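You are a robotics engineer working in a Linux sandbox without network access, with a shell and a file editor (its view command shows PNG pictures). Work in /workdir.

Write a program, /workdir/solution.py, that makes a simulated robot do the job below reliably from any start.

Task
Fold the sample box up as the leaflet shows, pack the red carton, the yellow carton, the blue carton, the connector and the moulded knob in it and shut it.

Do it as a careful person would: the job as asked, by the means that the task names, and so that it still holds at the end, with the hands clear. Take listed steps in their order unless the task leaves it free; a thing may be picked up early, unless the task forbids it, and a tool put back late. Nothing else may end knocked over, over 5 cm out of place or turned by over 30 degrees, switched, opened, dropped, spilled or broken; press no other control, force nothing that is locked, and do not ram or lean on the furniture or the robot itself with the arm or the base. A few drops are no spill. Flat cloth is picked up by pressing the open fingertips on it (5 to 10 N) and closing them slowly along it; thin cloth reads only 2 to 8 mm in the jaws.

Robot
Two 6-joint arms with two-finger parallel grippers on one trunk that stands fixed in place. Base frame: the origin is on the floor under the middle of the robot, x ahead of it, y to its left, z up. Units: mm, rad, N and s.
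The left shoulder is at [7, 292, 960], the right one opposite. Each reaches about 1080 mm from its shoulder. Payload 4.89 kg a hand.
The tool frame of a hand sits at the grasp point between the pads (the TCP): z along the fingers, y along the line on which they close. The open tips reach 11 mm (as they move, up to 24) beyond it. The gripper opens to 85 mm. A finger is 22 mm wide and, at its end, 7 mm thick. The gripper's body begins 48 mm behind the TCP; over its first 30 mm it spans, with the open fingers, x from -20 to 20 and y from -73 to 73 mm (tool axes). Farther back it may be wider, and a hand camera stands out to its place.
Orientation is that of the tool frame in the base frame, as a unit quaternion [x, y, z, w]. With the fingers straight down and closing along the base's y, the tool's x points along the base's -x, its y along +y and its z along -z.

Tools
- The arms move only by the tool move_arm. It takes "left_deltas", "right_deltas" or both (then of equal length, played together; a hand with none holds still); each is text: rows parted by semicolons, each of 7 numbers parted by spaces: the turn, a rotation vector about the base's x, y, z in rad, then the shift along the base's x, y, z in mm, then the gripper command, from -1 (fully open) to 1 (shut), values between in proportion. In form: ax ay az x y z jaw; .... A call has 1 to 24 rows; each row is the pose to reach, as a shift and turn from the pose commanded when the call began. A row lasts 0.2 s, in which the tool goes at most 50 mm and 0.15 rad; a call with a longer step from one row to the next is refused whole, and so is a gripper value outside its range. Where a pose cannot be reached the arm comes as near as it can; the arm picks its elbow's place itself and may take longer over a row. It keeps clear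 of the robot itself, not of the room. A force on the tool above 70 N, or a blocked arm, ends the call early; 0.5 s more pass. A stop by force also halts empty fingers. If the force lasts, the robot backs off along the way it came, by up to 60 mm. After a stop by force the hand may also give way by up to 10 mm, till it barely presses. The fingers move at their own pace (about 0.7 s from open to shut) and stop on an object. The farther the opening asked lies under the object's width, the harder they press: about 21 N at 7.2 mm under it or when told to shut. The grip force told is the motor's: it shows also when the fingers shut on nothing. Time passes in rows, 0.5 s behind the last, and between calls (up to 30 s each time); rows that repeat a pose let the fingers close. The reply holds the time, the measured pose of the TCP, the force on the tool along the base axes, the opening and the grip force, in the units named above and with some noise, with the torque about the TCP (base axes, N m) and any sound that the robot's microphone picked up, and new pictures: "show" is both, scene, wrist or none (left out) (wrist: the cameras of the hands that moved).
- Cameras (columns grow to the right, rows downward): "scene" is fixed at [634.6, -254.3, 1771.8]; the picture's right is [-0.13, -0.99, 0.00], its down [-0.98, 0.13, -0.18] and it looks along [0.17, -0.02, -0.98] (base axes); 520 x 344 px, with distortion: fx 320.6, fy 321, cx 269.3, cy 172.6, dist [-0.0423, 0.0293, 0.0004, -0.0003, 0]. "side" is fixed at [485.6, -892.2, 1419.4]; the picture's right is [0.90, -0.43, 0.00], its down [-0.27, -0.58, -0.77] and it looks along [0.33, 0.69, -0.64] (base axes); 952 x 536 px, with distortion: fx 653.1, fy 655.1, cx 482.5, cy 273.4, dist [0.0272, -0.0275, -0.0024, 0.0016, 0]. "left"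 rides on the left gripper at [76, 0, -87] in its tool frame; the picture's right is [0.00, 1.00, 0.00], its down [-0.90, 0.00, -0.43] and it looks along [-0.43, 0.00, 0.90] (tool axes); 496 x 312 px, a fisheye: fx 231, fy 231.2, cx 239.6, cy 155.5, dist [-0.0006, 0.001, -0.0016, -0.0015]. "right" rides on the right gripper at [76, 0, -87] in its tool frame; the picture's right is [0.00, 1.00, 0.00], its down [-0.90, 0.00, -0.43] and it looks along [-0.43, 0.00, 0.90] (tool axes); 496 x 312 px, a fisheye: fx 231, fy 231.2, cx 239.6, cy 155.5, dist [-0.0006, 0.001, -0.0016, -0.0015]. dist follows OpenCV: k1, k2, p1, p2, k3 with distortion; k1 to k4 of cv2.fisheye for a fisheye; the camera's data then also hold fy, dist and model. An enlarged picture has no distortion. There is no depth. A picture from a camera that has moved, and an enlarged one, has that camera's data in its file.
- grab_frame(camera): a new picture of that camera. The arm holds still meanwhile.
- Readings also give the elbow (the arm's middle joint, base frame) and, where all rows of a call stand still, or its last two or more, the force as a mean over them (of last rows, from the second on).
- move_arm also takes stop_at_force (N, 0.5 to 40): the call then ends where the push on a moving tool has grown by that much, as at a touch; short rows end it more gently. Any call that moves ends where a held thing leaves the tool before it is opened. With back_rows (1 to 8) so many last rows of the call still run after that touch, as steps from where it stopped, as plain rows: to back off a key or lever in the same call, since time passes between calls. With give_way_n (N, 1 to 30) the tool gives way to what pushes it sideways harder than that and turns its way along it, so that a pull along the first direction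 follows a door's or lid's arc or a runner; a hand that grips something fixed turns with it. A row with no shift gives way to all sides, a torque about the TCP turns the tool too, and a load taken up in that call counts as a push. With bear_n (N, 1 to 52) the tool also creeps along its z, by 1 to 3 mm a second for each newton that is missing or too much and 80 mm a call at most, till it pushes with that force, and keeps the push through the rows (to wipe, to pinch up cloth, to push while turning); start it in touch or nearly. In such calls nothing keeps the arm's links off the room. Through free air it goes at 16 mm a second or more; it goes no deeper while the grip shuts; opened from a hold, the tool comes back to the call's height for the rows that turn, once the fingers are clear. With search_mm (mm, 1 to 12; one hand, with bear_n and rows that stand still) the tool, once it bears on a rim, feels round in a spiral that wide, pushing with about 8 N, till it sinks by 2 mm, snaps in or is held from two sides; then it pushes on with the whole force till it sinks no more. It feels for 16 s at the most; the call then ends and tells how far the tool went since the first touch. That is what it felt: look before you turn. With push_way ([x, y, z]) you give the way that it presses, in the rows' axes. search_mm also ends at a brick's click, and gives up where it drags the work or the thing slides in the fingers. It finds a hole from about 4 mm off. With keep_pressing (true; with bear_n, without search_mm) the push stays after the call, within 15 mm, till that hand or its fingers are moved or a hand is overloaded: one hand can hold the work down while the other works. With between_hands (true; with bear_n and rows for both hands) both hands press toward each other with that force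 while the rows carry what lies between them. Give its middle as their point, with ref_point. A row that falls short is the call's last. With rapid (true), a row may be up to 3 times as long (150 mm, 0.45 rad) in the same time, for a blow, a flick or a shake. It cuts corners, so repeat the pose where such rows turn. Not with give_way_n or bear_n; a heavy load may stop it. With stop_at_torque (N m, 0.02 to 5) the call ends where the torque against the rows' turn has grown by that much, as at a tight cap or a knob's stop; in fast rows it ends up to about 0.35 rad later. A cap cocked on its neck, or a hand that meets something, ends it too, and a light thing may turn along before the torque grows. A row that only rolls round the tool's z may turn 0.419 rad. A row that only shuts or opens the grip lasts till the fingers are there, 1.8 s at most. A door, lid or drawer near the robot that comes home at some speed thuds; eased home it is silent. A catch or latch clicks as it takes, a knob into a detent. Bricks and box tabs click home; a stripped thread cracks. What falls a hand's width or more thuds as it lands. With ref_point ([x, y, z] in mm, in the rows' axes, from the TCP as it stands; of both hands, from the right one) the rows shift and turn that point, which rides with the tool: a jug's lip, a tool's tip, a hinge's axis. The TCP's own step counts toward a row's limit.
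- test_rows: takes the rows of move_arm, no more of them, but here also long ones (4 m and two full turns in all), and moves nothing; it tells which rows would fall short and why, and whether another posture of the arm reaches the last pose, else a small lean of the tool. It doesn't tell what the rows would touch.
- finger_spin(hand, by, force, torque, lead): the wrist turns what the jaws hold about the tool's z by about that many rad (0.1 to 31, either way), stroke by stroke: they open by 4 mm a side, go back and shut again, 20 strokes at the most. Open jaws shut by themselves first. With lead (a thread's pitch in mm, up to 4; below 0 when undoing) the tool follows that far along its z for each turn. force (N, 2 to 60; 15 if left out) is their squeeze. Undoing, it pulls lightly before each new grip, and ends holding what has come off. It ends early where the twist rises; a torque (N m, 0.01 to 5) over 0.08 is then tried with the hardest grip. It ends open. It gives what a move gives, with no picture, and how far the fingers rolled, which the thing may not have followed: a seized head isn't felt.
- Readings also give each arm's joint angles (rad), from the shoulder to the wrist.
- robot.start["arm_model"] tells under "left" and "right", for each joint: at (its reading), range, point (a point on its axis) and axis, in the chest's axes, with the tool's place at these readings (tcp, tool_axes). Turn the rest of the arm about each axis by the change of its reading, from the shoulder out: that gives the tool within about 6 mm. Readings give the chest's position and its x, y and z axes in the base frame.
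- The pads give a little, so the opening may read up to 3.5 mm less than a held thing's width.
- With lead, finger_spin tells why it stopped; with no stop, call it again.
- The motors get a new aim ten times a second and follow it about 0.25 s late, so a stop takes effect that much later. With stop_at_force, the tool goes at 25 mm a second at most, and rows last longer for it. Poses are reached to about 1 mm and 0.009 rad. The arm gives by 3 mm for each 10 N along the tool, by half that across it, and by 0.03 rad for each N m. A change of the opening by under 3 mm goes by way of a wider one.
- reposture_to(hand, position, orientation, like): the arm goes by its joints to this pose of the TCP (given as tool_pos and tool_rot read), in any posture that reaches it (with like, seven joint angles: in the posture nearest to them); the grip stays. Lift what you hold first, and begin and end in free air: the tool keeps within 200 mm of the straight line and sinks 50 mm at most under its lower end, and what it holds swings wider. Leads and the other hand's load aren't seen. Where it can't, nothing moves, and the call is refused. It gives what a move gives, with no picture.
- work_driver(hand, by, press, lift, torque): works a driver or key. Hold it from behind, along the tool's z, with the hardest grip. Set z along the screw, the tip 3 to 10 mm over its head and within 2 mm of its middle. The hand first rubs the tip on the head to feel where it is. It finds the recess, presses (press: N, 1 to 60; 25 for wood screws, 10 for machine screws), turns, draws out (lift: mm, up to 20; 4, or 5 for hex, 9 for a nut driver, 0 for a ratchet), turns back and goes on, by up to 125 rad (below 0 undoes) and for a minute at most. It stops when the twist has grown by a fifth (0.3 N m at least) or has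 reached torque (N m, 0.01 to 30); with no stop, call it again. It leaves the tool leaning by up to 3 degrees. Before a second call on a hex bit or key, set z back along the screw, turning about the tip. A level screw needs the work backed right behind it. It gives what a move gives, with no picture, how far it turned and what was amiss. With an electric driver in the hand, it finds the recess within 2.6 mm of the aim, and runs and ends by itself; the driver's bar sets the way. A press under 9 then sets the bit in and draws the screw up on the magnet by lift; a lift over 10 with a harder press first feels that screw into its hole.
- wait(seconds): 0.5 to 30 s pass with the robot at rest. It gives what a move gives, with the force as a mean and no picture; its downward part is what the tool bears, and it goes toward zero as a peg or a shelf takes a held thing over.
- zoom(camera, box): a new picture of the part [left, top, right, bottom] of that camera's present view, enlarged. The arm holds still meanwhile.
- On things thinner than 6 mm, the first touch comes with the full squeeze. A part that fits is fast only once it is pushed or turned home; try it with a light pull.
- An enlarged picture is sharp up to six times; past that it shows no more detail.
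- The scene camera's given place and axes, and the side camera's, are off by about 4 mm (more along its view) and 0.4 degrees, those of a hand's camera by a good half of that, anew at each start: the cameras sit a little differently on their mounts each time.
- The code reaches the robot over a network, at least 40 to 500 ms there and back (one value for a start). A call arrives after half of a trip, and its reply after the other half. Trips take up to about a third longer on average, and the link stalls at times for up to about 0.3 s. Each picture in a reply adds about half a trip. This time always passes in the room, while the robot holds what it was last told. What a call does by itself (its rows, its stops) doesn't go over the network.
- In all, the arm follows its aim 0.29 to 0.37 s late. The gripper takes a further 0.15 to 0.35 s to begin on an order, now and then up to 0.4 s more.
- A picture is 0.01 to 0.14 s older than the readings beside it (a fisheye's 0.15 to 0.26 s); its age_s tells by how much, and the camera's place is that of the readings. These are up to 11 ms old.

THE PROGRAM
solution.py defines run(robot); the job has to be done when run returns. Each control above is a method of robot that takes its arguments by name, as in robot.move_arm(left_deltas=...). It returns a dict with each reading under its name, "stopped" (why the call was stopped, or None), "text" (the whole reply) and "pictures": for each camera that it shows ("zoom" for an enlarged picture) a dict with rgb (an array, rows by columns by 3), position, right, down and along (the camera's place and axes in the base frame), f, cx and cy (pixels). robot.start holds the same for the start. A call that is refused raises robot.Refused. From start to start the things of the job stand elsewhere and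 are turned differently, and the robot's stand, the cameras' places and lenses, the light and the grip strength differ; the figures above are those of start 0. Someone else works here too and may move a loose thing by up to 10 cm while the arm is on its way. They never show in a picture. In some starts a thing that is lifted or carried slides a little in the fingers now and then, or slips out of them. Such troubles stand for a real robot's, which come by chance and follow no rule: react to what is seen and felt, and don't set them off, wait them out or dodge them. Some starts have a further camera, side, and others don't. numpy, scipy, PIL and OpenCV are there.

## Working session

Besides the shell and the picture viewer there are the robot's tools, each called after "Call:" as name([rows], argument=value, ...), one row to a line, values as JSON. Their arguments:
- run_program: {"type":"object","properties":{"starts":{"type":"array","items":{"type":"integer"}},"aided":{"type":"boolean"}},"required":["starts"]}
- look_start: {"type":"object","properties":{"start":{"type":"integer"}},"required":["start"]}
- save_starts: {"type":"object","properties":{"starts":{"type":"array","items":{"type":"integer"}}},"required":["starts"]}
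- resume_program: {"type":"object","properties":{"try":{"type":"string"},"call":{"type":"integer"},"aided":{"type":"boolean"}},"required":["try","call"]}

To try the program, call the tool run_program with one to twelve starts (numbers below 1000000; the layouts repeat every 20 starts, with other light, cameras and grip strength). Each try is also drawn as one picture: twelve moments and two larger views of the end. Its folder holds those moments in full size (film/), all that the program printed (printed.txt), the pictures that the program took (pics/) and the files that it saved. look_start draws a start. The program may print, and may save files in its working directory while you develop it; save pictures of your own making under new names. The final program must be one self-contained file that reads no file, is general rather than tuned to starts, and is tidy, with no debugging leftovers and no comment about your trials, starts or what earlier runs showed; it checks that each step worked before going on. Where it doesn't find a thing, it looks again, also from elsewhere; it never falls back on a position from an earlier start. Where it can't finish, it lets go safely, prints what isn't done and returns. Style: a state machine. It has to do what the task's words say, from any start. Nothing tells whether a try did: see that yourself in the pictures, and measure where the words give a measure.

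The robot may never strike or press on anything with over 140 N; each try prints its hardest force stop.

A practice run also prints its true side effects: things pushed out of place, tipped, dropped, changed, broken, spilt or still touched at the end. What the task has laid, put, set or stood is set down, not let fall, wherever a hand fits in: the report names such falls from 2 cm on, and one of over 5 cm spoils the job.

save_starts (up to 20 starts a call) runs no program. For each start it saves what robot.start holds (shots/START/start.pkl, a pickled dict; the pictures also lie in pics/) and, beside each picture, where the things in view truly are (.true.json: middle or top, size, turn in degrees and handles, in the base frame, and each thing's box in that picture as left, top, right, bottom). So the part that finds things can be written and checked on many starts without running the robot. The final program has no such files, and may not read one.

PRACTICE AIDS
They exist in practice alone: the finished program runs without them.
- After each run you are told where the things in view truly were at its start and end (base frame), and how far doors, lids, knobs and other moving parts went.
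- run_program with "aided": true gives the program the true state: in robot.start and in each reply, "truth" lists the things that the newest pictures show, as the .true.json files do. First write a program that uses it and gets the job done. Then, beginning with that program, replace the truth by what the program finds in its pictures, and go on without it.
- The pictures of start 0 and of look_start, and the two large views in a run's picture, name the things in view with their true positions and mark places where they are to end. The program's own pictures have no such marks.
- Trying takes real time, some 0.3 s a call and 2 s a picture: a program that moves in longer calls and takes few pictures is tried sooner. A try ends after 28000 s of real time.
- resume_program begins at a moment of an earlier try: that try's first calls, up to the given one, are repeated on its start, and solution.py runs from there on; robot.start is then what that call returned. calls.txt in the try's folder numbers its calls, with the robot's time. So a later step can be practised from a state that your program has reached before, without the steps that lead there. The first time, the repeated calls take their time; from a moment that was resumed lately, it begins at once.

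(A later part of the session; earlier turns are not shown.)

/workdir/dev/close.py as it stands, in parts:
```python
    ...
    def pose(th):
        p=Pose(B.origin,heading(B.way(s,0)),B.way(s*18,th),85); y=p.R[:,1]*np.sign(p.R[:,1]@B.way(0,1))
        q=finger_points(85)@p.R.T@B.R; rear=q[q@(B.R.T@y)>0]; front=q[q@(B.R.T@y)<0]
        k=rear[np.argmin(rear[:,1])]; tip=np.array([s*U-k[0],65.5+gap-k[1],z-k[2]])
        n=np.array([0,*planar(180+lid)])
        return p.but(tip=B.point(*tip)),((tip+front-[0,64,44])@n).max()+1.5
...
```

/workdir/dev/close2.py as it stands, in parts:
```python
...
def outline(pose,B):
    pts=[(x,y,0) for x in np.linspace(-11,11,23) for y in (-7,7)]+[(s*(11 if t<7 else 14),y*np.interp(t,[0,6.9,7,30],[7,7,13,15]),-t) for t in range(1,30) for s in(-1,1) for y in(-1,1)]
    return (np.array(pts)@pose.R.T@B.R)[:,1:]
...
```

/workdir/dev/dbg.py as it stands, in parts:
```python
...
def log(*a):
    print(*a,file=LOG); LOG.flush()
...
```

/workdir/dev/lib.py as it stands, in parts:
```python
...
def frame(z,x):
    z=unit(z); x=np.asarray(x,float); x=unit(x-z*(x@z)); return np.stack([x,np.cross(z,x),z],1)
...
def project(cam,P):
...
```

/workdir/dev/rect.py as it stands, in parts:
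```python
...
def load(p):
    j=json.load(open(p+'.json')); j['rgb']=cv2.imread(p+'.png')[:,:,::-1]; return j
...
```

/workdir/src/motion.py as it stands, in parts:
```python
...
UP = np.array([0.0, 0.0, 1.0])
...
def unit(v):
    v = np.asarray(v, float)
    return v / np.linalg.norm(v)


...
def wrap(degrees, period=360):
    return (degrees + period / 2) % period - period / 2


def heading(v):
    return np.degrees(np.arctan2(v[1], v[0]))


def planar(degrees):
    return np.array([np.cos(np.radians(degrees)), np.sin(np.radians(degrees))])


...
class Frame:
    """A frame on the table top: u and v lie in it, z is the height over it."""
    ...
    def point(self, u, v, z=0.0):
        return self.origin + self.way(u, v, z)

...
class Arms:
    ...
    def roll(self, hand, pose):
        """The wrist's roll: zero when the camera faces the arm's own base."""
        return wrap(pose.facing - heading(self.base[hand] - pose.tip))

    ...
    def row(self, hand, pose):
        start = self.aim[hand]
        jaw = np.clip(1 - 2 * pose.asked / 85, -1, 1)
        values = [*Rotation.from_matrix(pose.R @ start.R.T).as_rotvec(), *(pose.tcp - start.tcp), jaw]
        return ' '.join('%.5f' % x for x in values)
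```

View /tmp/m.png

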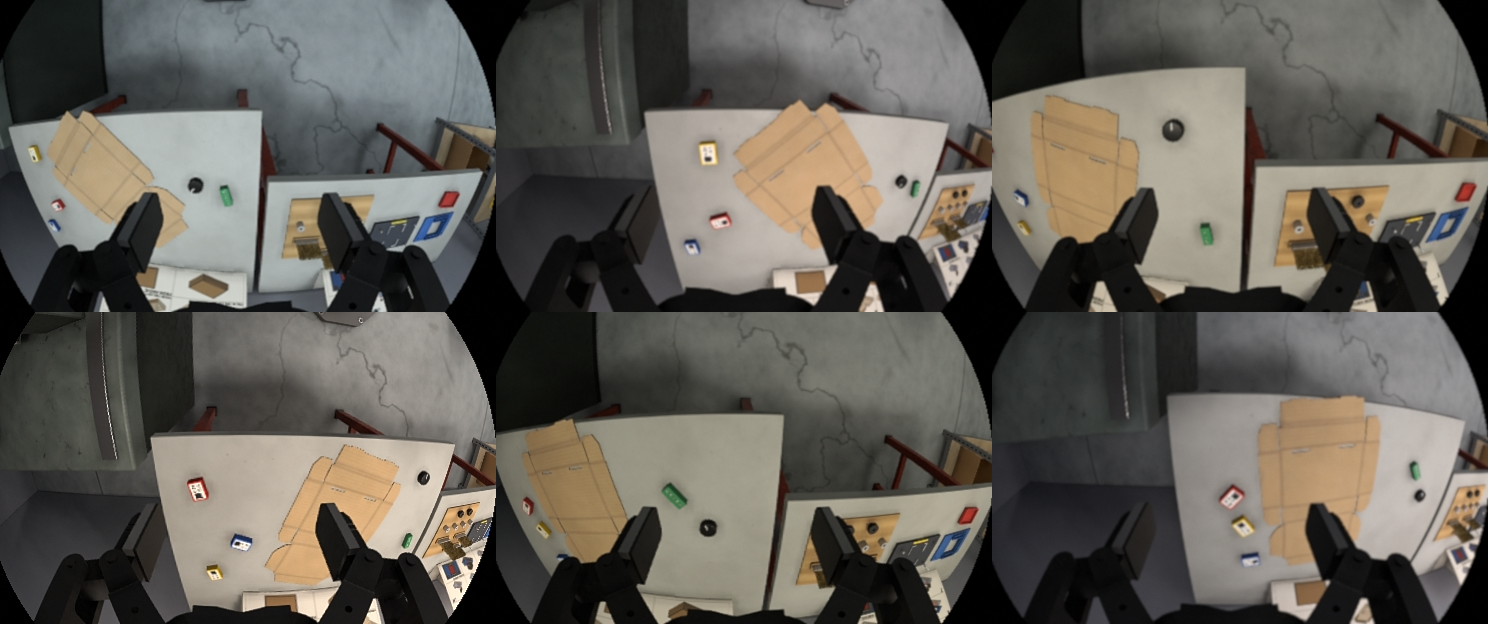

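```bash
cd /workdir
cat dev/rect.py; ls pics; python3 -c "
from PIL import Image; print(Image.open('/workdir/pics/rect0.png').size)"
```

```text
import json,numpy as np,cv2,sys
def load(p):
    j=json.load(open(p+'.json')); j['rgb']=cv2.imread(p+'.png')[:,:,::-1]; return j
def project(cam,P):
    d=np.asarray(P,float)-np.array(cam['position'])
    x=d@np.array(cam['right']);y=d@np.array(cam['down']);z=d@np.array(cam['along'])
    a=x/z;b=y/z
    m=cam.get('model')
    if m=='fisheye':
        r=np.hypot(x,y);th=np.arctan2(r,z);k=cam['dist']
        td=th*(1+k[0]*th**2+k[1]*th**4+k[2]*th**6+k[3]*th**8)
        a=td*x/np.maximum(r,1e-9);b=td*y/np.maximum(r,1e-9)
    elif m=='radial':
        k=cam['dist'];r2=a*a+b*b;g=1+k[0]*r2+k[1]*r2**2+k[4]*r2**3
        a,b=a*g+2*k[2]*a*b+k[3]*(r2+2*a*a),b*g+k[2]*(r2+2*b*b)+2*k[3]*a*b
    return np.stack([cam['f']*a+cam['cx'],cam.get('fy',cam['f'])*b+cam['cy']],-1)
def rectify(cam,c,yaw,z,ur,vr,s):
    u=np.arange(ur[0],ur[1],1/s);v=np.arange(vr[1],vr[0],-1/s)
    U,V=np.meshgrid(u,v);a=np.radians(yaw)
    P=np.stack([c[0]+U*np.cos(a)-V*np.sin(a),c[1]+U*np.sin(a)+V*np.cos(a),z+0*U],-1)
    q=project(cam,P).astype(np.float32)
    return cv2.remap(np.ascontiguousarray(cam['rgb']),q[...,0],q[...,1],cv2.INTER_CUBIC)
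if __name__=='__main__':
    cam=load('runs/002_start0/pics/010_zoom')
    im=rectify(cam,(735,-280),-48,743,(-150,150),(-160,250),3.5).copy()
    s=3.5
    for u in range(-150,151,10):
        x=int((u+150)*s); cv2.line(im,(x,0),(x,8 if u%50 else 20),(255,0,0)); 
        if u%50==0: cv2.putText(im,str(u),(x,30),0,0.5,(255,0,0))
    for v in range(-160,251,10):
        y=int((250-v)*s); cv2.line(im,(0,y),(8 if v%50 else 20,y),(255,0,0)); 
        if v%50==0: cv2.putText(im,str(v),(22,y),0,0.5,(255,0,0))
    cv2.imwrite('pics/rect0.png',im[:,:,::-1])
grip.png
m.png
rect0.png
scenes0.png
scenes1.png
tables.png
(1050, 1435)
```

View /workdir/pics/rect0.png

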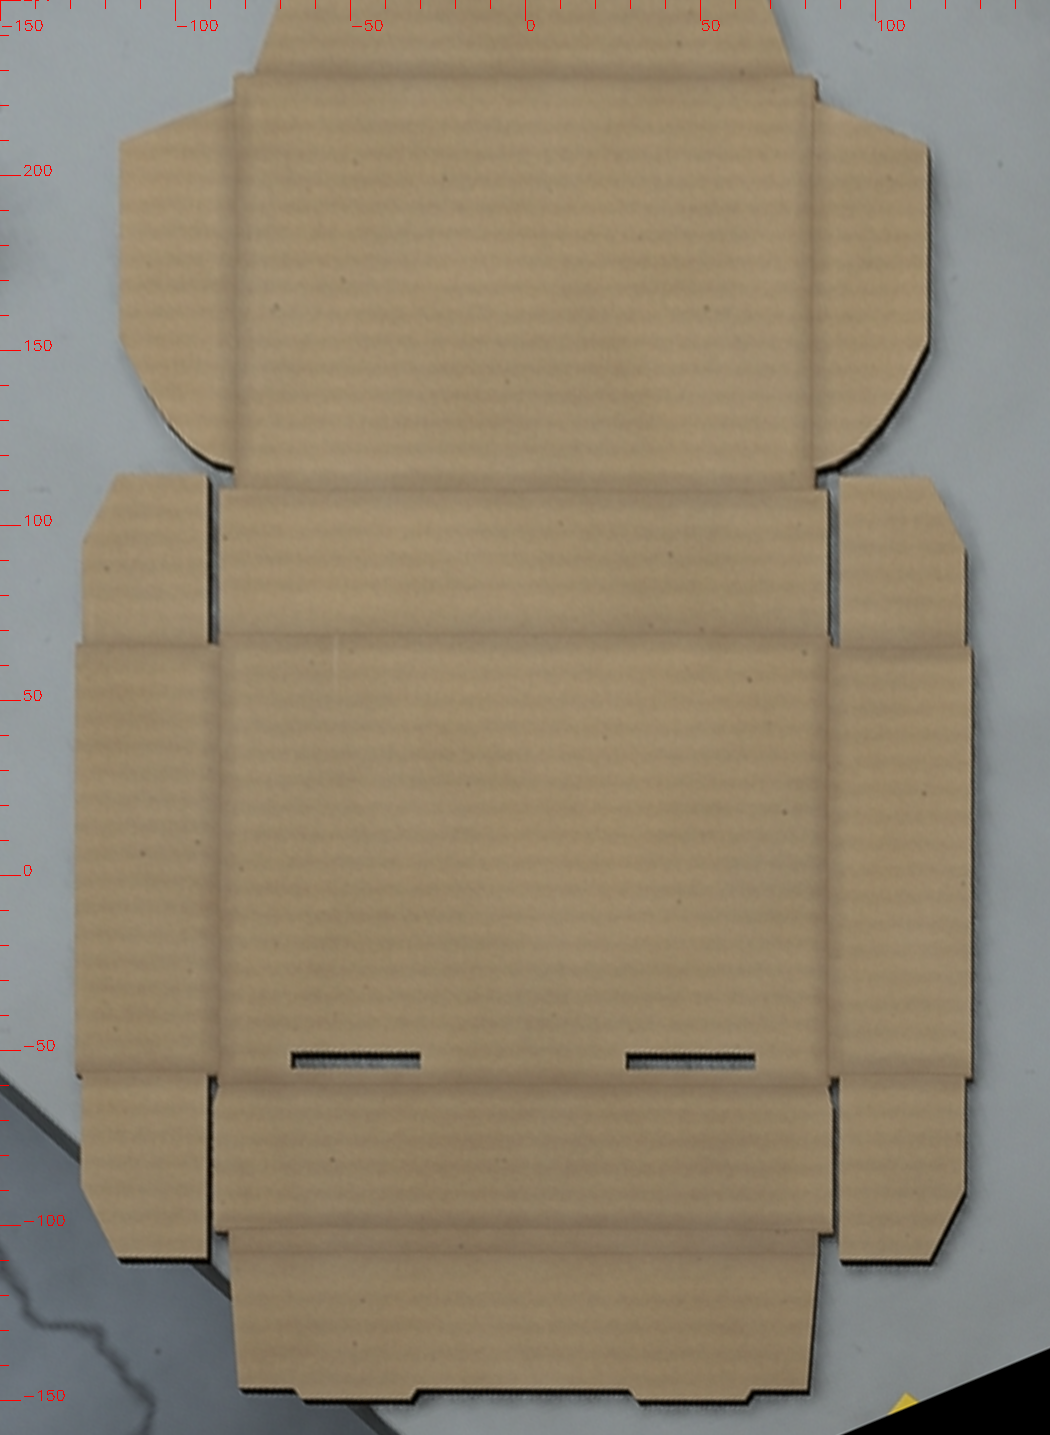

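```bash
cd /workdir; cat > src/model.py <<'E'

# ---------------------------------------------------------------- the box and the things to pack

CARD = 3.0


def mirrored(half):
    return half + [(-u, v) for u, v in reversed(half)]


def blank_panels():
    """Each panel of the flat blank: its parent, a point of its crease, the way it runs from there, its outline."""
    panels = {
        'floor': (None, (0, 0), (0, 1), mirrored([(86.5, -64), (86.5, 64)])),
        'front': ('floor', (0, -64), (0, -1), mirrored([(88.3, -105), (88.3, -64)])),
        'top': ('front', (0, -105), (0, -1), mirrored([(84.5, -111.7), (84.5, -105)])),
        'inner': ('top', (0, -111.7), (0, -1), mirrored([(30.5, -149.6), (33, -152.5), (63, -152.5), (65.5, -149.6),
                                                         (81.7, -149.6), (84, -111.7)])),
        'back': ('floor', (0, 64), (0, 1), mirrored([(86.8, 64), (86.8, 105)])),
        'lid': ('back', (0, 105), (0, 1), mirrored([(83.3, 105), (83.3, 223)])),
        'tuck': ('lid', (0, 223), (0, 1), mirrored([(77.2, 223), (67.3, 256)]))}
    for s in (1, -1):
        flip = lambda outline: [(s * u, v) for u, v in outline[::s]]
        panels['side', s] = ('floor', (86.5 * s, 0), (s, 0), flip([(86.5, -61.5), (127.8, -61.5), (127.8, 61.5),
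                                                                   (86.5, 61.5)]))
        panels['ear', s, -1] = (('side', s), (0, -60.7), (0, -1), flip([(90.3, -113), (116, -113), (126.2, -92.7),
                                                                        (126.2, -60.7), (90.3, -60.7)]))
        panels['ear', s, 1] = (('side', s), (0, 60.7), (0, 1), flip([(90.3, 60.7), (126.2, 60.7), (126.2, 91),
                                                                     (116.5, 109.4), (90.3, 109.4)]))
        panels['wing', s] = ('lid', (81.8 * s, 0), (s, 0), flip([(81.8, 111.5), (89.5, 112.6), (95.5, 117), (103, 125),
                                                                 (109, 134.7), (115.2, 148.3), (115.2, 204), (81.8, 217)]))
    return panels


PANELS = blank_panels()


class Box(Frame):
    """The sample box: the frame of its floor (v points to the lid) and the angle of each crease."""

    def __init__(self, origin, yaw, folds=None):
        super().__init__(origin, yaw)
        self.folds = {name: 0.0 for name in PANELS} | (folds or {})

    def at(self, frame):
        return Box(frame.origin, frame.yaw, self.folds)

    def folded(self, folds):
        return Box(self.origin, self.yaw, self.folds | folds)

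    def placements(self):
        """For each panel, the turn and shift that take its flat mid-plane to where it is now."""
        placed = {None: (self.R, self.point(0, 0, CARD / 2))}
        for name, (parent, crease, run, _) in PANELS.items():
            (c, s), out, crease = planar(self.folds[name]), np.array([*run, 0.0]), np.array([*crease, 0.0])
            fold = np.eye(3) + (c - 1) * (np.outer(out, out) + np.outer(UP, UP)) \
                + s * (np.outer(UP, out) - np.outer(out, UP))
            R, t = placed[parent]
            placed[name] = (R @ fold, t + R @ (crease - fold @ crease))
        del placed[None]
        return placed

    def outlines(self, offset=0.0):
        return {name: np.array([(u, v, offset) for u, v in PANELS[name][3]]) @ R.T + t
                for name, (R, t) in self.placements().items()}
E
cat > dev/data.py <<'E'
import json,glob,pickle,numpy as np
def shot(k):
    T={}
    for f in glob.glob(f'/workdir/shots/{k}/pics/*true.json'):
        d=json.load(open(f))
        for t in (d if isinstance(d,list) else d['things']): T[t['name']]=t
    return pickle.load(open(f'/workdir/shots/{k}/start.pkl','rb')),T
def src(*names):
    return '\n'.join(open(f'/workdir/src/{n}.py').read() for n in names)
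E
cat > /tmp/c.py <<'E'
import sys; sys.path.insert(0,'/workdir/dev')
from data import *; from rect import project
exec(src('motion','model'))
np.set_printoptions(precision=2,suppress=True,linewidth=200)
import collections
acc=collections.defaultdict(list)
for k in range(20):
    s,T=shot(k); b=T['sample box']; B=Box([*b['centre'][:2],740],b['yaw'])
    for c,p in s['pictures'].items():
        im=p['rgb'].astype(float)+1; H,W=im.shape[:2]
        def col(P):
            q=project(p,np.array(P)).round().astype(int); q=q[(q[:,0]>=0)&(q[:,0]<W)&(q[:,1]>=0)&(q[:,1]<H)]
            v=im[q[:,1],q[:,0]]; return v
        card=col([B.point(u,v,3) for u in range(-70,71,10) for v in range(-100,200,10)])
        tab=col([B.point(u,v,0) for u in (-150,-140,140,150) for v in range(-40,200,10)])
        if len(card)<50 or len(tab)<20: continue
        card=card[card.mean(1)>50]; tab=tab[tab.mean(1)>50]
        if len(card)<50 or len(tab)<20: continue
        w=np.median(tab,0); cc=np.median(card,0)/w
        acc['table'].append(w); acc['tint'].append(np.log(w/w[1])); acc['card'].append(cc); acc['cardlog'].append(np.log(cc/cc[1]))
        lum=im.mean(2); l=np.log(im[...,0]/im[...,2])[lum>np.percentile(lum,60)]
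        acc['p25'].append([np.percentile(l,q)-np.log(w[0]/w[2]) for q in (10,25,50)])
for n,v in acc.items(): print(n,len(v),*np.percentile(v,[0,5,50,95,100],axis=0))
E
python3 /tmp/c.py
python3 - <<'E'
import sys; sys.path.insert(0,'/workdir/dev')
from data import *; from rect import project
import cv2
rows=[]
for k in (0,4,7,10,13,14,18):
    s,T=shot(k); row=[]
    for c in ('scene','wrist'):
      for n in ('red carton','yellow carton','blue carton','connector','moulded knob'):
        p=s['pictures'][c if c=='scene' else ('right' if 'carton' in n else 'left')]; q=project(p,np.array(T[n]['centre']))
        t=cv2.getRectSubPix(p['rgb'],(37,37),tuple(float(x) for x in q)); row.append(cv2.resize(t,None,fx=4,fy=4,interpolation=cv2.INTER_NEAREST))
    rows.append(np.hstack(row))
cv2.imwrite('/tmp/m.png',np.vstack(rows)[...,::-1])
E
```

```text
table 80 [123.  117.5  97. ] [137.43 129.95 115.85] [169.5  164.75 157.5 ] [214.1  208.55 201.3 ] [256. 256. 255.]
tint 80 [-0.06  0.   -0.22] [-0.01  0.   -0.15] [ 0.03  0.   -0.06] [ 0.1   0.   -0.02] [0.16 0.   0.01]
card 80 [0.96 0.8  0.67] [1.02 0.88 0.68] [1.07 0.91 0.71] [1.13 0.96 0.76] [1.2  1.01 0.8 ]
cardlog 80 [ 0.04  0.   -0.28] [ 0.13  0.   -0.26] [ 0.17  0.   -0.25] [ 0.18  0.   -0.22] [ 0.19  0.   -0.16]
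p25 80 [-0.58 -0.19 -0.16] [-0.23 -0.11 -0.07] [-0.09 -0.06 -0.01] [-0.02 -0.01  0.01] [-0.    0.    0.02]
```

View /tmp/m.png

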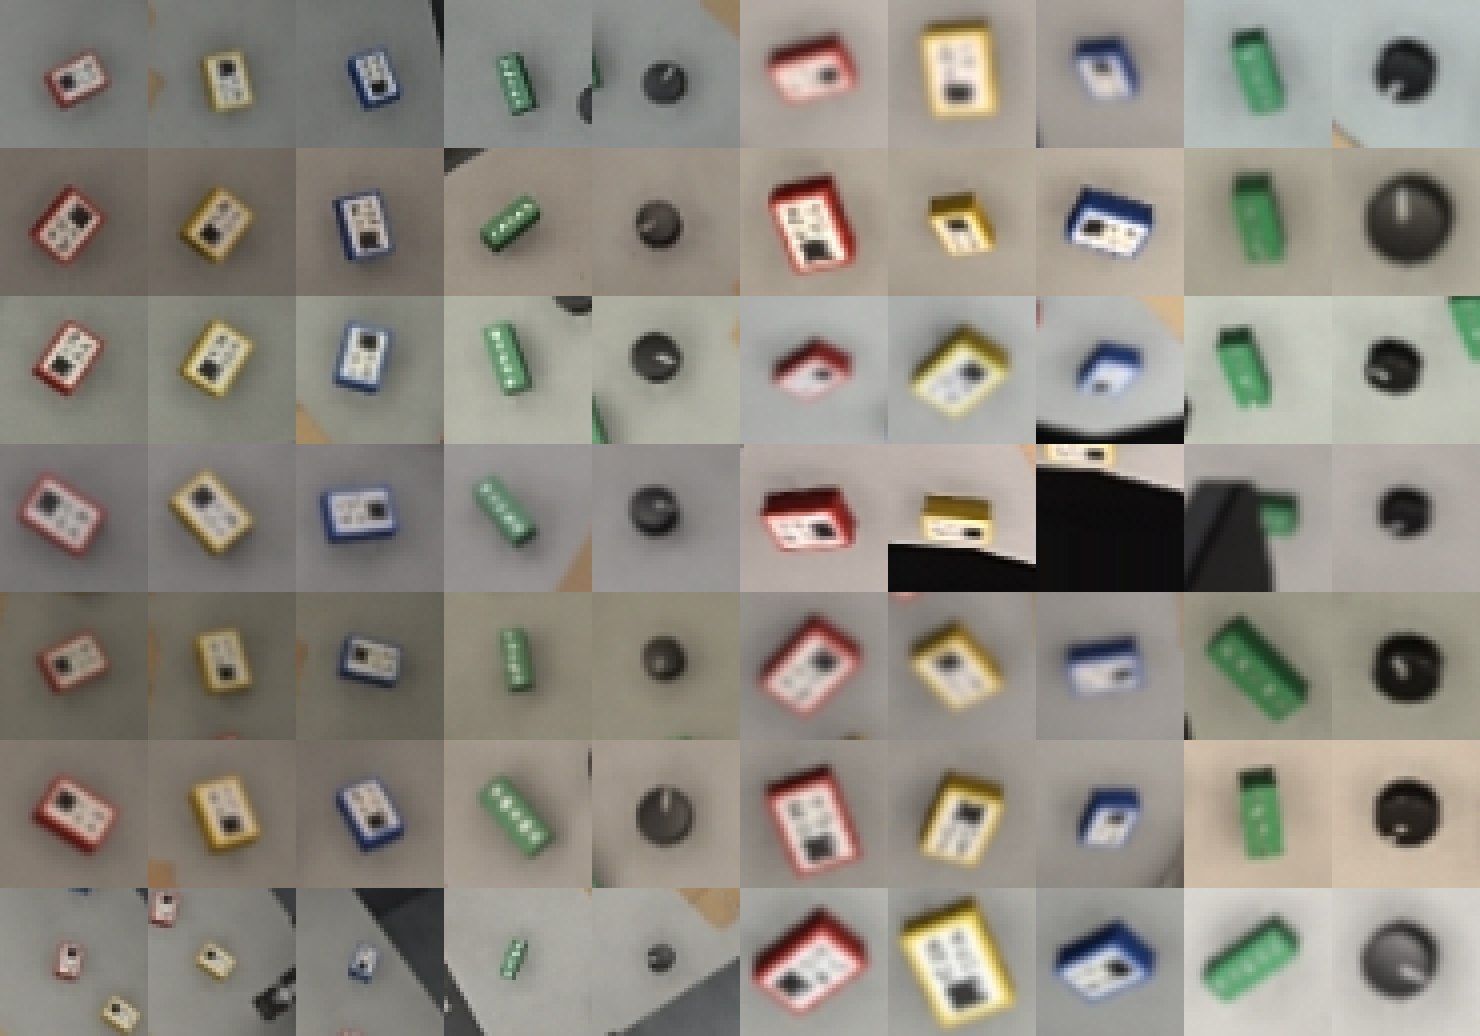

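```bash
cd /workdir; cat >> src/model.py <<'E'


SIZES = {'red carton': (42, 30, 17), 'yellow carton': (42, 30, 17), 'blue carton': (42, 30, 17),
         'connector': (46, 18, 17), 'moulded knob': (32, 32, 16)}


class Thing(Frame):
    """One of the things to pack, as it lies: u runs along its longer level side."""

    def __init__(self, name, origin, yaw, size=None):
        super().__init__(origin, yaw)
        self.name, self.size, self.round = name, size or SIZES[name], 'knob' in name

    def at(self, frame):
        return Thing(self.name, frame.origin, frame.yaw, self.size)

    def corners(self):
        a, b, height = self.size
        ring = [planar(k * 22.5) * a / 2 for k in range(16)] if self.round else rectangle(a, b)
        return np.array([self.point(u, v, z) for z in (0, height) for u, v in ring])

    def footprint(self):
        corners = self.corners()
        return corners[:len(corners) // 2, :2]


def rectangle(length, width):
    return [(-length / 2, -width / 2), (length / 2, -width / 2), (length / 2, width / 2), (-length / 2, width / 2)]
E
cat > src/vision.py <<'E'

# ---------------------------------------------------------------- seeing

class View:
    """A picture with its camera. Colours are relative to the table's; mount corrects the camera's given pose."""

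    def __init__(self, camera, picture, mount, table_points):
        self.camera, self.picture = camera, picture
        self.remount(mount)
        rgb = picture['rgb'].astype(np.float32) + 1
        self.size = np.array(rgb.shape[1::-1])
        self.colour = rgb / self.table_colour(rgb, table_points)
        self.brightness = self.colour.max(2)
        red, green, blue = self.colour.transpose(2, 0, 1)
        self.brown = red - blue
        self.card = np.clip(np.minimum(self.brown, 4 * (red - green) + 0.1) / (self.brightness + 0.1) / 0.25, 0, 1)

    def remount(self, mount):
        given = np.array([self.picture[k] for k in ('right', 'down', 'along')], float)
        self.position = self.picture['position'] + mount[:3] @ given
        self.axes = Rotation.from_rotvec(np.radians(mount[3:])).as_matrix() @ given

    def table_colour(self, rgb, table_points):
        pixels = self.pixels(table_points)
        pixels = pixels[self.shows(pixels)].astype(int)
        colours = rgb[pixels[:, 1], pixels[:, 0]] if len(pixels) > 30 else rgb[::4, ::4].reshape(-1, 3)
        colours = colours[colours[:, 1] > 0.7 * np.percentile(colours[:, 1], 90)]
        warmth = np.log(colours[:, 0] / colours[:, 2])
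        return np.median(colours[warmth < np.percentile(warmth, 15) + 0.15], 0)

    def pixels(self, points):
        x, y, z = np.moveaxis((np.asarray(points, float) - self.position) @ self.axes.T, -1, 0)
        lens, k = self.picture, self.picture.get('dist', np.zeros(5))
        if lens.get('model') == 'fisheye':
            r = np.hypot(x, y) + 1e-9
            angle = np.minimum(np.arctan2(r, z), 1.5)
            scale = angle * np.polyval([*k[3::-1], 1], angle ** 2) / r
            a, b = x * scale, y * scale
        else:
            a, b = np.clip(x / np.maximum(z, 1), -2, 2), np.clip(y / np.maximum(z, 1), -2, 2)
            r2 = a * a + b * b
            scale = np.polyval([k[4], k[1], k[0], 1], r2)
            a, b = (a * scale + 2 * k[2] * a * b + k[3] * (r2 + 2 * a * a),
                    b * scale + 2 * k[3] * a * b + k[2] * (r2 + 2 * b * b))
        return np.stack([lens['f'] * a + lens['cx'], lens.get('fy', lens['f']) * b + lens['cy']], -1)

    def shows(self, pixels, margin=2):
        return ((pixels >= margin) & (pixels <= self.size - 1 - margin)).all(-1)

    def onto_table(self, points, height):
        """Where the lines of sight through these points meet the table top."""
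        rays = points - self.position
        return self.position + rays * ((height - self.position[2]) / rays[..., 2:])

    def silhouette(self, box):
        mask = np.zeros(self.size[::-1], np.uint8)
        for offset in (-CARD / 2, CARD / 2):
            for outline in box.outlines(offset).values():
                ends = np.roll(outline, -1, 0)
                points = (outline[:, None] + (ends - outline)[:, None] * np.arange(6)[:, None] / 6).reshape(-1, 3)
                cv2.fillPoly(mask, [np.round(self.pixels(points) * 16).astype(np.int32)], 1, shift=4)
        return mask.astype(np.float32)

    def response(self, name):
        """How much each pixel looks like the named thing, from 0 to 1."""
        red, green, blue = self.colour.transpose(2, 0, 1)
        if 'knob' in name:
            grey = np.clip(1.5 - 6 * (self.brightness - self.colour.min(2)) / (self.brightness + 0.25), 0, 1)
            return np.clip((1 - self.brightness) / 0.5, 0, 1) * grey
        amount = {'red carton': np.minimum(red - green, red + blue - 2 * green),
                  'yellow carton': np.minimum(green - blue - 1.8 * (red - green), red - blue),
                  'blue carton': np.minimum(blue - green, red + blue - 2 * green),
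                  'connector': green - np.maximum(red, blue)}[name]
        return np.clip(amount / (self.brightness + 0.15) / 0.25, 0, 1)


def sample(image, pixels):
    values = ndimage.map_coordinates(image, [pixels[..., 1].ravel(), pixels[..., 0].ravel()], order=1)
    return values.reshape(pixels.shape[:-1])


def grid(frame, us, vs, z=0.0):
    """Points of a frame; rows go with v, columns with u."""
    u, v = np.meshgrid(us, vs)
    return frame.origin + np.stack([u, v, np.full(u.shape, z)], -1) @ frame.R.T


def search_box(view, box, span):
    """The pose near the given one at which the box's silhouette best matches the card in the view."""
    cell, half = 5.0, 60
    steps = np.arange(-half - int(span / cell), half + int(span / cell) + 1) * cell
    seen = sample(view.card, view.pixels(grid(Frame(box.origin, 0), steps, steps))).astype(np.float32)
    best = (-1.0, box)
    for yaw in np.arange(0, 360, 4.0):
        mask = np.zeros((2 * half + 1,) * 2, np.uint8)
        for outline in Box(box.origin, yaw, box.folds).outlines().values():
            cells = (view.onto_table(outline, box.origin[2]) - box.origin)[:, :2] / cell + half
            cv2.fillPoly(mask, [np.round(cells).astype(np.int32)], 1)
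        band = cv2.dilate(mask, np.ones((9, 9), np.uint8)) - mask
        template = (mask / mask.sum() - band / band.sum()).astype(np.float32)
        _, score, _, (column, row) = cv2.minMaxLoc(cv2.matchTemplate(seen, template, cv2.TM_CCORR))
        if score > best[0]:
            best = (score, Box(box.origin + [steps[column + half], steps[row + half], 0], yaw, box.folds))
    return best


def rim_points():
    """Points along the panels' outlines: their panel, their flat place and the outward direction there."""
    owners, places, outward = [], [], []
    for index, (_, _, _, outline) in enumerate(PANELS.values()):
        outline = np.array(outline, float)
        sense = np.sign(cv2.contourArea(outline.astype(np.float32), True))
        for a, b in zip(outline, np.roll(outline, -1, 0)):
            count = int(np.linalg.norm(b - a) / 6)
            for k in range(count):
                owners.append(index)
                places.append([*(a + (b - a) * (k + 1) / (count + 1)), 0])
                outward.append(unit([b[1] - a[1], a[0] - b[0], 0]) * sense)
    return np.array(owners), np.array(places), np.array(outward)


RIM_OWNERS, RIM_PLACES, RIM_OUTWARD = rim_points()


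def placed_rim(box, chosen, places):
    turns, shifts = (np.array(x)[RIM_OWNERS[chosen]] for x in zip(*box.placements().values()))
    return np.einsum('nij,nj->ni', turns, places) + shifts


class EdgeMatch:
    """The points of the box's rim that a view should show against the background, and where it does show them."""

    def __init__(self, view, box, reach):
        self.view, every = view, np.arange(len(RIM_OWNERS))
        at = lambda shift: view.pixels(placed_rim(box, every, RIM_PLACES + shift))
        middle = at(0)
        along = at(np.cross(UP, RIM_OUTWARD)) - middle
        normal = along[:, ::-1] * [1, -1] / np.linalg.norm(along, axis=1, keepdims=True)
        mask = view.silhouette(box)
        thickness = np.abs(((at(UP * CARD) - middle) * normal).sum(1))
        beyond = lambda sign: sum(sample(mask, middle + sign * normal * (thickness[:, None] / 2 + d)) for d in (2, 4))
        normal *= np.where(beyond(1) > beyond(-1), -1, 1)[:, None]
        free = (beyond(1) < 0.3) & (beyond(-1) > 1.7) & view.shows(middle, reach + 3)

        # The card's face ends at its nearer rim; its cut edge, where seen, is darker and counts in part.
        world = placed_rim(box, every, RIM_PLACES)
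        near = np.sign(((placed_rim(box, every, RIM_PLACES + UP) - world) * (view.position - world)).sum(1))
        cut_seen = ((at(UP * near[:, None]) - middle) * normal).sum(1) < 0
        places = RIM_PLACES + UP * (near * CARD * np.where(cut_seen, 0.5 - CUT_SHARE, 0.5))[:, None]
        expected = view.pixels(placed_rim(box, every, places))

        offsets = np.arange(-reach - 3, reach + 3.01, 0.5)
        line = expected[:, None] + normal[:, None] * offsets[:, None]
        drop = -ndimage.gaussian_filter1d(sample(view.brown, line), 1.6, axis=1, order=1, mode='nearest')
        card, light = sample(view.card, line), sample(view.brightness, line)
        plausible = (card[:, :-12] > 0.5) & (card[:, 12:] < 0.4) & (light[:, 12:] > 0.25)
        peak = np.argmax(drop[:, 6:-6] * plausible / (1 + (offsets[6:-6] / reach) ** 2), 1)
        before, top, after = (drop[every, peak + k] for k in (5, 6, 7))
        found = free & plausible[every, peak] & (top > 0.012) & (top >= before) & (top >= after)
        shift = offsets[peak + 6] + 0.25 * (before - after) / np.minimum(before - 2 * top + after, -1e-9)

        hidden = sample(view.brightness, expected + 3 * normal) < 0.25
        self.expected = np.flatnonzero(free & ~hidden | found)
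        self.chosen, self.places, self.normal = every[found], places[found], normal[found]
        self.seen = (expected + normal * shift[:, None])[found]
        self.spread = np.hypot(0.35, 0.25 * thickness * cut_seen)[found]

    def errors(self, box):
        """The distance of each edge found from the model's, in units of its uncertainty."""
        pixels = self.view.pixels(placed_rim(box, self.chosen, self.places))
        return ((pixels - self.seen) * self.normal).sum(1) / self.spread


CUT_SHARE = 0.3


def fit_box(views, box, loose=None, mounts=None, reaches=(14, 7, 4, 3)):
    """Fits the box's pose and its loose creases (name: uncertainty) to the edges in the views, and with mounts also
    the cameras' poses and the table's height. Returns the box and the share of its rim that is where it should be."""
    loose, cameras, start = loose or {}, sorted({v.camera for v in views}) if mounts else [], box
    spreads = np.array([50, 50, 30, 20 if mounts else 0.01, *loose.values(),
                        *np.ravel([MOUNT_SPREAD[c] for c in cameras])])

    def apply(values):
        x, y, yaw, z, *rest = values * spreads
        for camera, mount in zip(cameras, np.reshape(rest[len(loose):], (-1, 6))):
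            mounts[camera] = mount
            for view in views:
                if view.camera == camera:
                    view.remount(mount)
        return Box(start.origin + [x, y, z], start.yaw + yaw,
                   start.folds | {name: start.folds[name] + change for name, change in zip(loose, rest)})

    def errors(values, matches):
        trial = apply(values)
        return np.concatenate([m.errors(trial) for m in matches])

    values = np.zeros(len(spreads))
    for reach in reaches:
        matches = [EdgeMatch(view, apply(values), reach) for view in views]
        for scale in (2.0 * reach, reach, 0.5 * reach):
            now = errors(values, matches)
            slopes = np.array([errors(values + step, matches) - now for step in np.eye(len(values)) * 1e-4]).T / 1e-4
            weights = 0.25 / (1 + (now / scale) ** 2) ** 2
            values = values - np.linalg.solve(slopes.T * weights @ slopes + np.eye(len(values)),
                                              slopes.T @ (weights * now) + values)
    agreeing = (np.abs(errors(values, matches)) < 3).sum()
    return apply(values), agreeing / max(40, sum(len(m.expected) for m in matches))


MOUNT_SPREAD = {'left': (2, 2, 3, 0.25, 0.25, 0.25), 'right': (2, 2, 3, 0.25, 0.25, 0.25),
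                'scene': (4, 4, 6, 0.4, 0.4, 0.4)}


def edge_strength(view, frame, us, vs):
    """For each v, how much darker it gets across the line along u, going toward smaller v."""
    pixels = view.pixels(grid(frame, us, vs))
    light = ndimage.gaussian_filter1d(np.log(sample(view.colour[..., 1], pixels) + 0.1), 1, axis=0, order=1)
    clear = view.shows(pixels) & (ndimage.maximum_filter1d(sample(view.card, pixels), 7, axis=0) < 0.5)
    return (np.clip(light, -0.04, 0.04) * clear).sum(1) / np.maximum(clear.sum(1), len(us) / 2) / 0.04


def find_edge(views, frame, turns, us, vs):
    """The table edge that runs most nearly along the frame's u, as a frame on it whose v points onto the table."""
    strength = np.array([sum(edge_strength(view, Frame(frame.origin, frame.yaw + t), us, vs) for view in views)
                         for t in turns]) / len(views)
    row, column = np.unravel_index(np.argmax(strength), strength.shape)
    weights = np.clip(strength - 0.8 * strength.max(), 0, None)
    weights *= (lambda labels: labels == labels[row, column])(ndimage.label(weights > 0)[0])
    turned = Frame(frame.origin, frame.yaw + weights.sum(1) @ turns / weights.sum())
    return strength.max(), Frame(turned.point(0, weights.sum(0) @ vs / weights.sum()), turned.yaw)


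def find_side(view, edge, sign):
    """How far the table reaches along its front edge, to the right (sign 1) or left (sign -1)."""
    distances = np.arange(-650, -140, 3.0)
    strength = edge_strength(view, Frame(edge.point(0, 200), edge.yaw + 90 * sign), np.arange(-180, 181, 6.0),
                             distances)
    strong = np.flatnonzero(strength > max(0.45, 0.6 * strength.max()))
    return -sign * distances[strong[-1] if len(strong) else 0]


def outline_score(view, response, thing, offsets):
    """How well the thing's outline, shifted by each offset, lies on the edge of the response."""
    hull = cv2.convexHull(view.pixels(thing.corners()).astype(np.float32))[:, 0]
    sides = np.roll(hull, -1, 0) - hull
    lengths = np.linalg.norm(sides, axis=1)
    run = (np.arange(40) + 0.5) / 40 * lengths.sum()
    side = np.searchsorted(np.cumsum(lengths), run)
    points = hull[side] + sides[side] * (1 - (np.cumsum(lengths)[side] - run) / lengths[side])[:, None]
    normals = sides[side][:, ::-1] * [1, -1] / lengths[side, None]
    middle = thing.point(0, 0, thing.size[2] / 2)
    points = points + (view.pixels(middle + offsets) - view.pixels(middle))[:, None]
    gap = max(1.0, lengths.sum() / 130)
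    return np.clip(sample(response, points - gap * normals) - sample(response, points + gap * normals), 0, 1).mean(1)


def fit_thing(view, guess, span):
    """The best pose of a thing near the guess, lying on any of its faces, and how well it fits."""
    response, (a, b, c) = view.response(guess.name), SIZES[guess.name]
    best = (-1.0, guess)
    for size, trust in [((a, b, c), 1.0)] + ([] if b < c + 2 or guess.round else [((a, c, b), 0.9), ((b, c, a), 0.9)]):
        thing, step, turns = Thing(guess.name, guess.origin, guess.yaw, size), span / 6, np.arange(-90, 90, 15.0)
        for count in (6, 3, 3):
            offsets = grid(Frame((0, 0, 0), 0), *[np.arange(-count, count + 1) * step] * 2).reshape(-1, 3)
            turns = turns[:1] * 0 if guess.round else turns
            scores = np.array([outline_score(view, response, thing.at(Frame(thing.origin, thing.yaw + t)), offsets)
                               for t in turns])
            row, column = np.unravel_index(np.argmax(scores), scores.shape)
            thing = thing.at(Frame(thing.origin + offsets[column], thing.yaw + turns[row]))
            step, turns = step / 2.5, np.arange(-3, 4) * (turns[-1] - turns[0]) / max(len(turns) - 1, 1) / 3
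        best = max(best, (scores.max() * trust, thing), key=lambda x: x[0])
    return best


def search_thing(view, name, places):
    """The best match for the named thing among a grid of places on the table."""
    pixels = view.pixels(places + UP * 10)
    seen = sample(view.response(name), pixels)
    blobs = ndimage.gaussian_filter(seen, 3.5) - ndimage.gaussian_filter(seen, 7)
    peaks = np.argwhere((blobs == ndimage.maximum_filter(blobs, 11)) & (blobs > 0.01))
    peaks = sorted(peaks, key=lambda p: -blobs[p[0], p[1]])[:4]
    return max([fit_thing(view, Thing(name, places[row, column], 0), 15) for row, column in peaks],
               key=lambda x: x[0], default=(0.0, None))
E
cat > dev/t_survey.py <<'E'
import sys,time; sys.path.insert(0,'/workdir/dev')
from data import *
exec(src('motion','model','vision'))
np.set_printoptions(precision=1,suppress=True,linewidth=200)
for k in map(int,sys.argv[1:]):
    s,T=shot(k); b=T['sample box']; t0=time.time(); p=s['pictures']['scene']
    mid=p['position']+p['along']*(740-p['position'][2])/p['along'][2]
    pts=grid(Frame(mid,0),*[np.arange(-300,301,15.)]*2).reshape(-1,3)
    v=View('scene',p,np.zeros(6),pts)
    sc,B=search_box(v,Box(mid,0),400); t1=time.time()
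    B2,q=fit_box([v],B,reaches=(5,3,3)); t2=time.time()
    st,E=find_edge([v],Frame(B2.origin,heading(B2.origin)-90),np.arange(-50,51,1.5),np.arange(-300,301,8.),np.arange(-330,-40,3.)); t3=time.time()
    l,r=find_side(v,E,-1),find_side(v,E,1)
    places=grid(E,np.arange(l+10,r-10,4.),np.arange(8,520,4.))
    v=View('scene',p,np.zeros(6),places[::4,::4].reshape(-1,3))
    out=[]
    for n in SIZES:
        c,t=search_thing(v,n,places)
        out.append('%s %.2f %s %s'%(n[:3],c,'-' if t is None else '%.0f/%.0f'%(np.linalg.norm(t.origin[:2]-T[n]['centre'][:2]),wrap(t.yaw-T[n]['yaw'],180)*(not t.round)),'' if t is None or t.size==SIZES[n] else t.size))
    print(k,'%.2f'%sc,B2.origin[:2]-b['centre'][:2],'%.1f q%.2f'%(B2.yaw-b['yaw'],q),'| edge %.2f'%st,E.origin[:2],'%.1f'%E.yaw,l,r,r-l,'|',*out,'t',np.diff([t0,t1,t2,t3,time.time()]))
E
python3 dev/t_survey.py $(seq 0 19)
```

```text
0 0.91 [-6.4 -0.2] 360.2 q0.73 | edge 1.00 [ 582.5 -281. ] -89.7 -386.0 326.0 712.0 | red 0.47 7/-3  yel 0.20 10/-2  blu 0.39 5/2  con 0.49 8/1  mou 0.86 8/-0  t [0.2 0.1 0.1 0.3]
1 0.89 [ 5.9 -2.9] 360.0 q0.59 | edge 0.99 [ 593.3 -163.7] -90.1 -317.0 398.0 715.0 | red 0.55 7/0  yel 0.23 7/-1  blu 0.39 9/1  con 0.49 3/1  mou 0.91 5/0  t [0.2 0.  0.1 0.4]
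2 0.89 [ 1.5 -1.9] 359.7 q0.75 | edge 1.00 [563.2 271.2] -45.4 -359.0 350.0 709.0 | red 0.44 3/2  yel 0.18 3/6  blu 0.21 2/4  con 0.43 2/0  mou 0.85 3/0  t [0.1 0.  0.1 0.4]
3 0.90 [ 0.6 -6.7] 360.0 q0.58 | edge 1.00 [ 590.5 -219.8] -90.4 -371.0 344.0 715.0 | red 0.56 9/-1  yel 0.26 9/2  blu 0.40 11/1  con 0.45 6/-1  mou 0.89 7/-0  t [0.2 0.  0.1 0.2]
4 0.93 [-6.5  1. ] 359.7 q0.84 | edge 1.00 [ 585.3 -258.6] -89.8 -314.0 395.0 709.0 | red 0.53 5/-1  yel 0.37 5/2  blu 0.33 5/-0  con 0.66 5/1  mou 0.83 5/-0  t [0.2 0.  0.1 0.4]
5 0.91 [0.2 5.8] 359.6 q0.86 | edge 1.00 [ 589.1 -160.6] -90.2 -650.0 386.0 1036.0 | red 0.60 998/21  yel 0.24 5/0  blu 0.34 966/50  con 0.47 7/-1  mou 0.85 6/-0  t [0.2 0.  0.1 0.4]
6 0.90 [-6.6 -0.6] 359.6 q0.76 | edge 1.00 [ 585.1 -193.5] -90.4 -347.0 359.0 706.0 | red 0.56 7/-1  yel 0.36 7/1  blu 0.40 7/0  con 0.63 4/-1  mou 0.76 6/0  t [0.1 0.  0.1 0.4]
7 0.93 [10.   5.5] 359.9 q0.79 | edge 0.93 [ 597.1 -287.1] -90.1 -449.0 263.0 712.0 | red 0.47 9/1  yel 0.23 9/2  blu 0.27 10/0  con 0.50 10/-0  mou 0.87 11/0  t [0.1 0.  0.1 0.3]
8 0.88 [1.1 5.1] 360.0 q0.86 | edge 1.00 [ 591.1 -178.9] -90.0 -338.0 371.0 709.0 | red 0.54 6/3  yel 0.13 12/89  blu 0.19 3/-5  con 0.51 8/-1  mou 0.90 6/-0  t [0.1 0.  0.  0.3]
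9 0.92 [-8.6  0.3] 360.9 q0.93 | edge 1.00 [ 632.2 -280.2] -89.5 -383.0 326.0 709.0 | red 0.65 3/1  yel 0.35 19/-89 (30, 17, 42) blu 0.37 6/1  con 0.67 8/1  mou 0.88 11/-0  t [0.1 0.  0.  0.2]
10 0.94 [-3.3  7. ] 359.9 q0.82 | edge 1.00 [ 636.9 -277.2] -90.2 -392.0 320.0 712.0 | red 0.46 6/1  yel 0.23 6/2  blu 0.43 7/-0  con 0.38 11/1  mou 0.81 9/-0  t [0.1 0.  0.  0.2]
11 0.92 [-0.5  0.3] 360.2 q0.81 | edge 1.00 [ 589.5 -197. ] -90.2 -353.0 356.0 709.0 | red 0.42 2/2  yel 0.27 0/1  blu 0.31 2/-4  con 0.46 1/-1  mou 0.83 1/0  t [0.1 0.  0.1 0.3]
12 0.91 [ 3. 12.] 359.9 q0.74 | edge 1.00 [ 594.4 -245.2] -90.2 -362.0 344.0 706.0 | red 0.50 14/5  yel 0.25 14/4  blu 0.22 10/1  con 0.47 12/0  mou 0.92 12/-0  t [0.1 0.  0.1 0.3]
13 0.92 [2.5 3.1] 360.0 q0.79 | edge 0.97 [ 592.2 -263.7] -90.5 -422.0 287.0 709.0 | red 0.37 0/-4  yel 0.21 2/-3  blu 0.28 4/2  con 0.39 5/-2  mou 0.82 5/0  t [0.1 0.  0.1 0.4]
14 0.91 [-1.   0.8] 359.9 q0.78 | edge 1.00 [ 588.7 -229.3] -90.2 -386.0 323.0 709.0 | red 0.53 1/2  yel 0.34 2/2  blu 0.43 1/1  con 0.44 1/0  mou 0.87 2/-0  t [0.1 0.  0.1 0.3]
15 0.90 [-2.2  2.6] 359.7 q0.77 | edge 1.00 [ 589.9 -239.1] -90.1 -395.0 311.0 706.0 | red 0.47 3/1  yel 0.21 13/87 (30, 17, 42) blu 0.34 2/-0  con 0.49 3/-1  mou 0.82 1/-0  t [0.1 0.  0.1 0.4]
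16 0.93 [ 9.4 -2.2] 360.6 q0.73 | edge 1.00 [ 599.9 -212.5] -89.6 -362.0 344.0 706.0 | red 0.51 12/-3  yel 0.28 11/-1  blu 0.43 12/1  con 0.51 8/1  mou 0.88 8/0  t [0.1 0.  0.1 0.2]
17 0.90 [ -0.2 -10.1] 360.2 q0.74 | edge 1.00 [ 590.  -204.9] -90.1 -347.0 359.0 706.0 | red 0.45 11/-6  yel 0.20 10/-1  blu 0.22 12/2  con 0.57 10/2  mou 0.90 11/0  t [0.1 0.  0.1 0.4]
18 0.91 [4.2 4.6] 360.1 q0.68 | edge 1.00 [ 597.8 -164.8] -90.2 -320.0 377.0 697.0 | red 0.38 10/6  yel 0.18 9/5  blu 0.19 7/-12  con 0.34 7/4  mou 0.87 8/0  t [0.1 0.  0.1 0.4]
19 0.94 [4.1 7.1] 360.7 q0.72 | edge 1.00 [ 593.6 -216. ] -89.6 -326.0 383.0 709.0 | red 0.57 11/-3  yel 0.35 10/-1  blu 0.49 12/1  con 0.58 8/-1  mou 0.87 8/-0  t [0.1 0.  0.  0.3]
```

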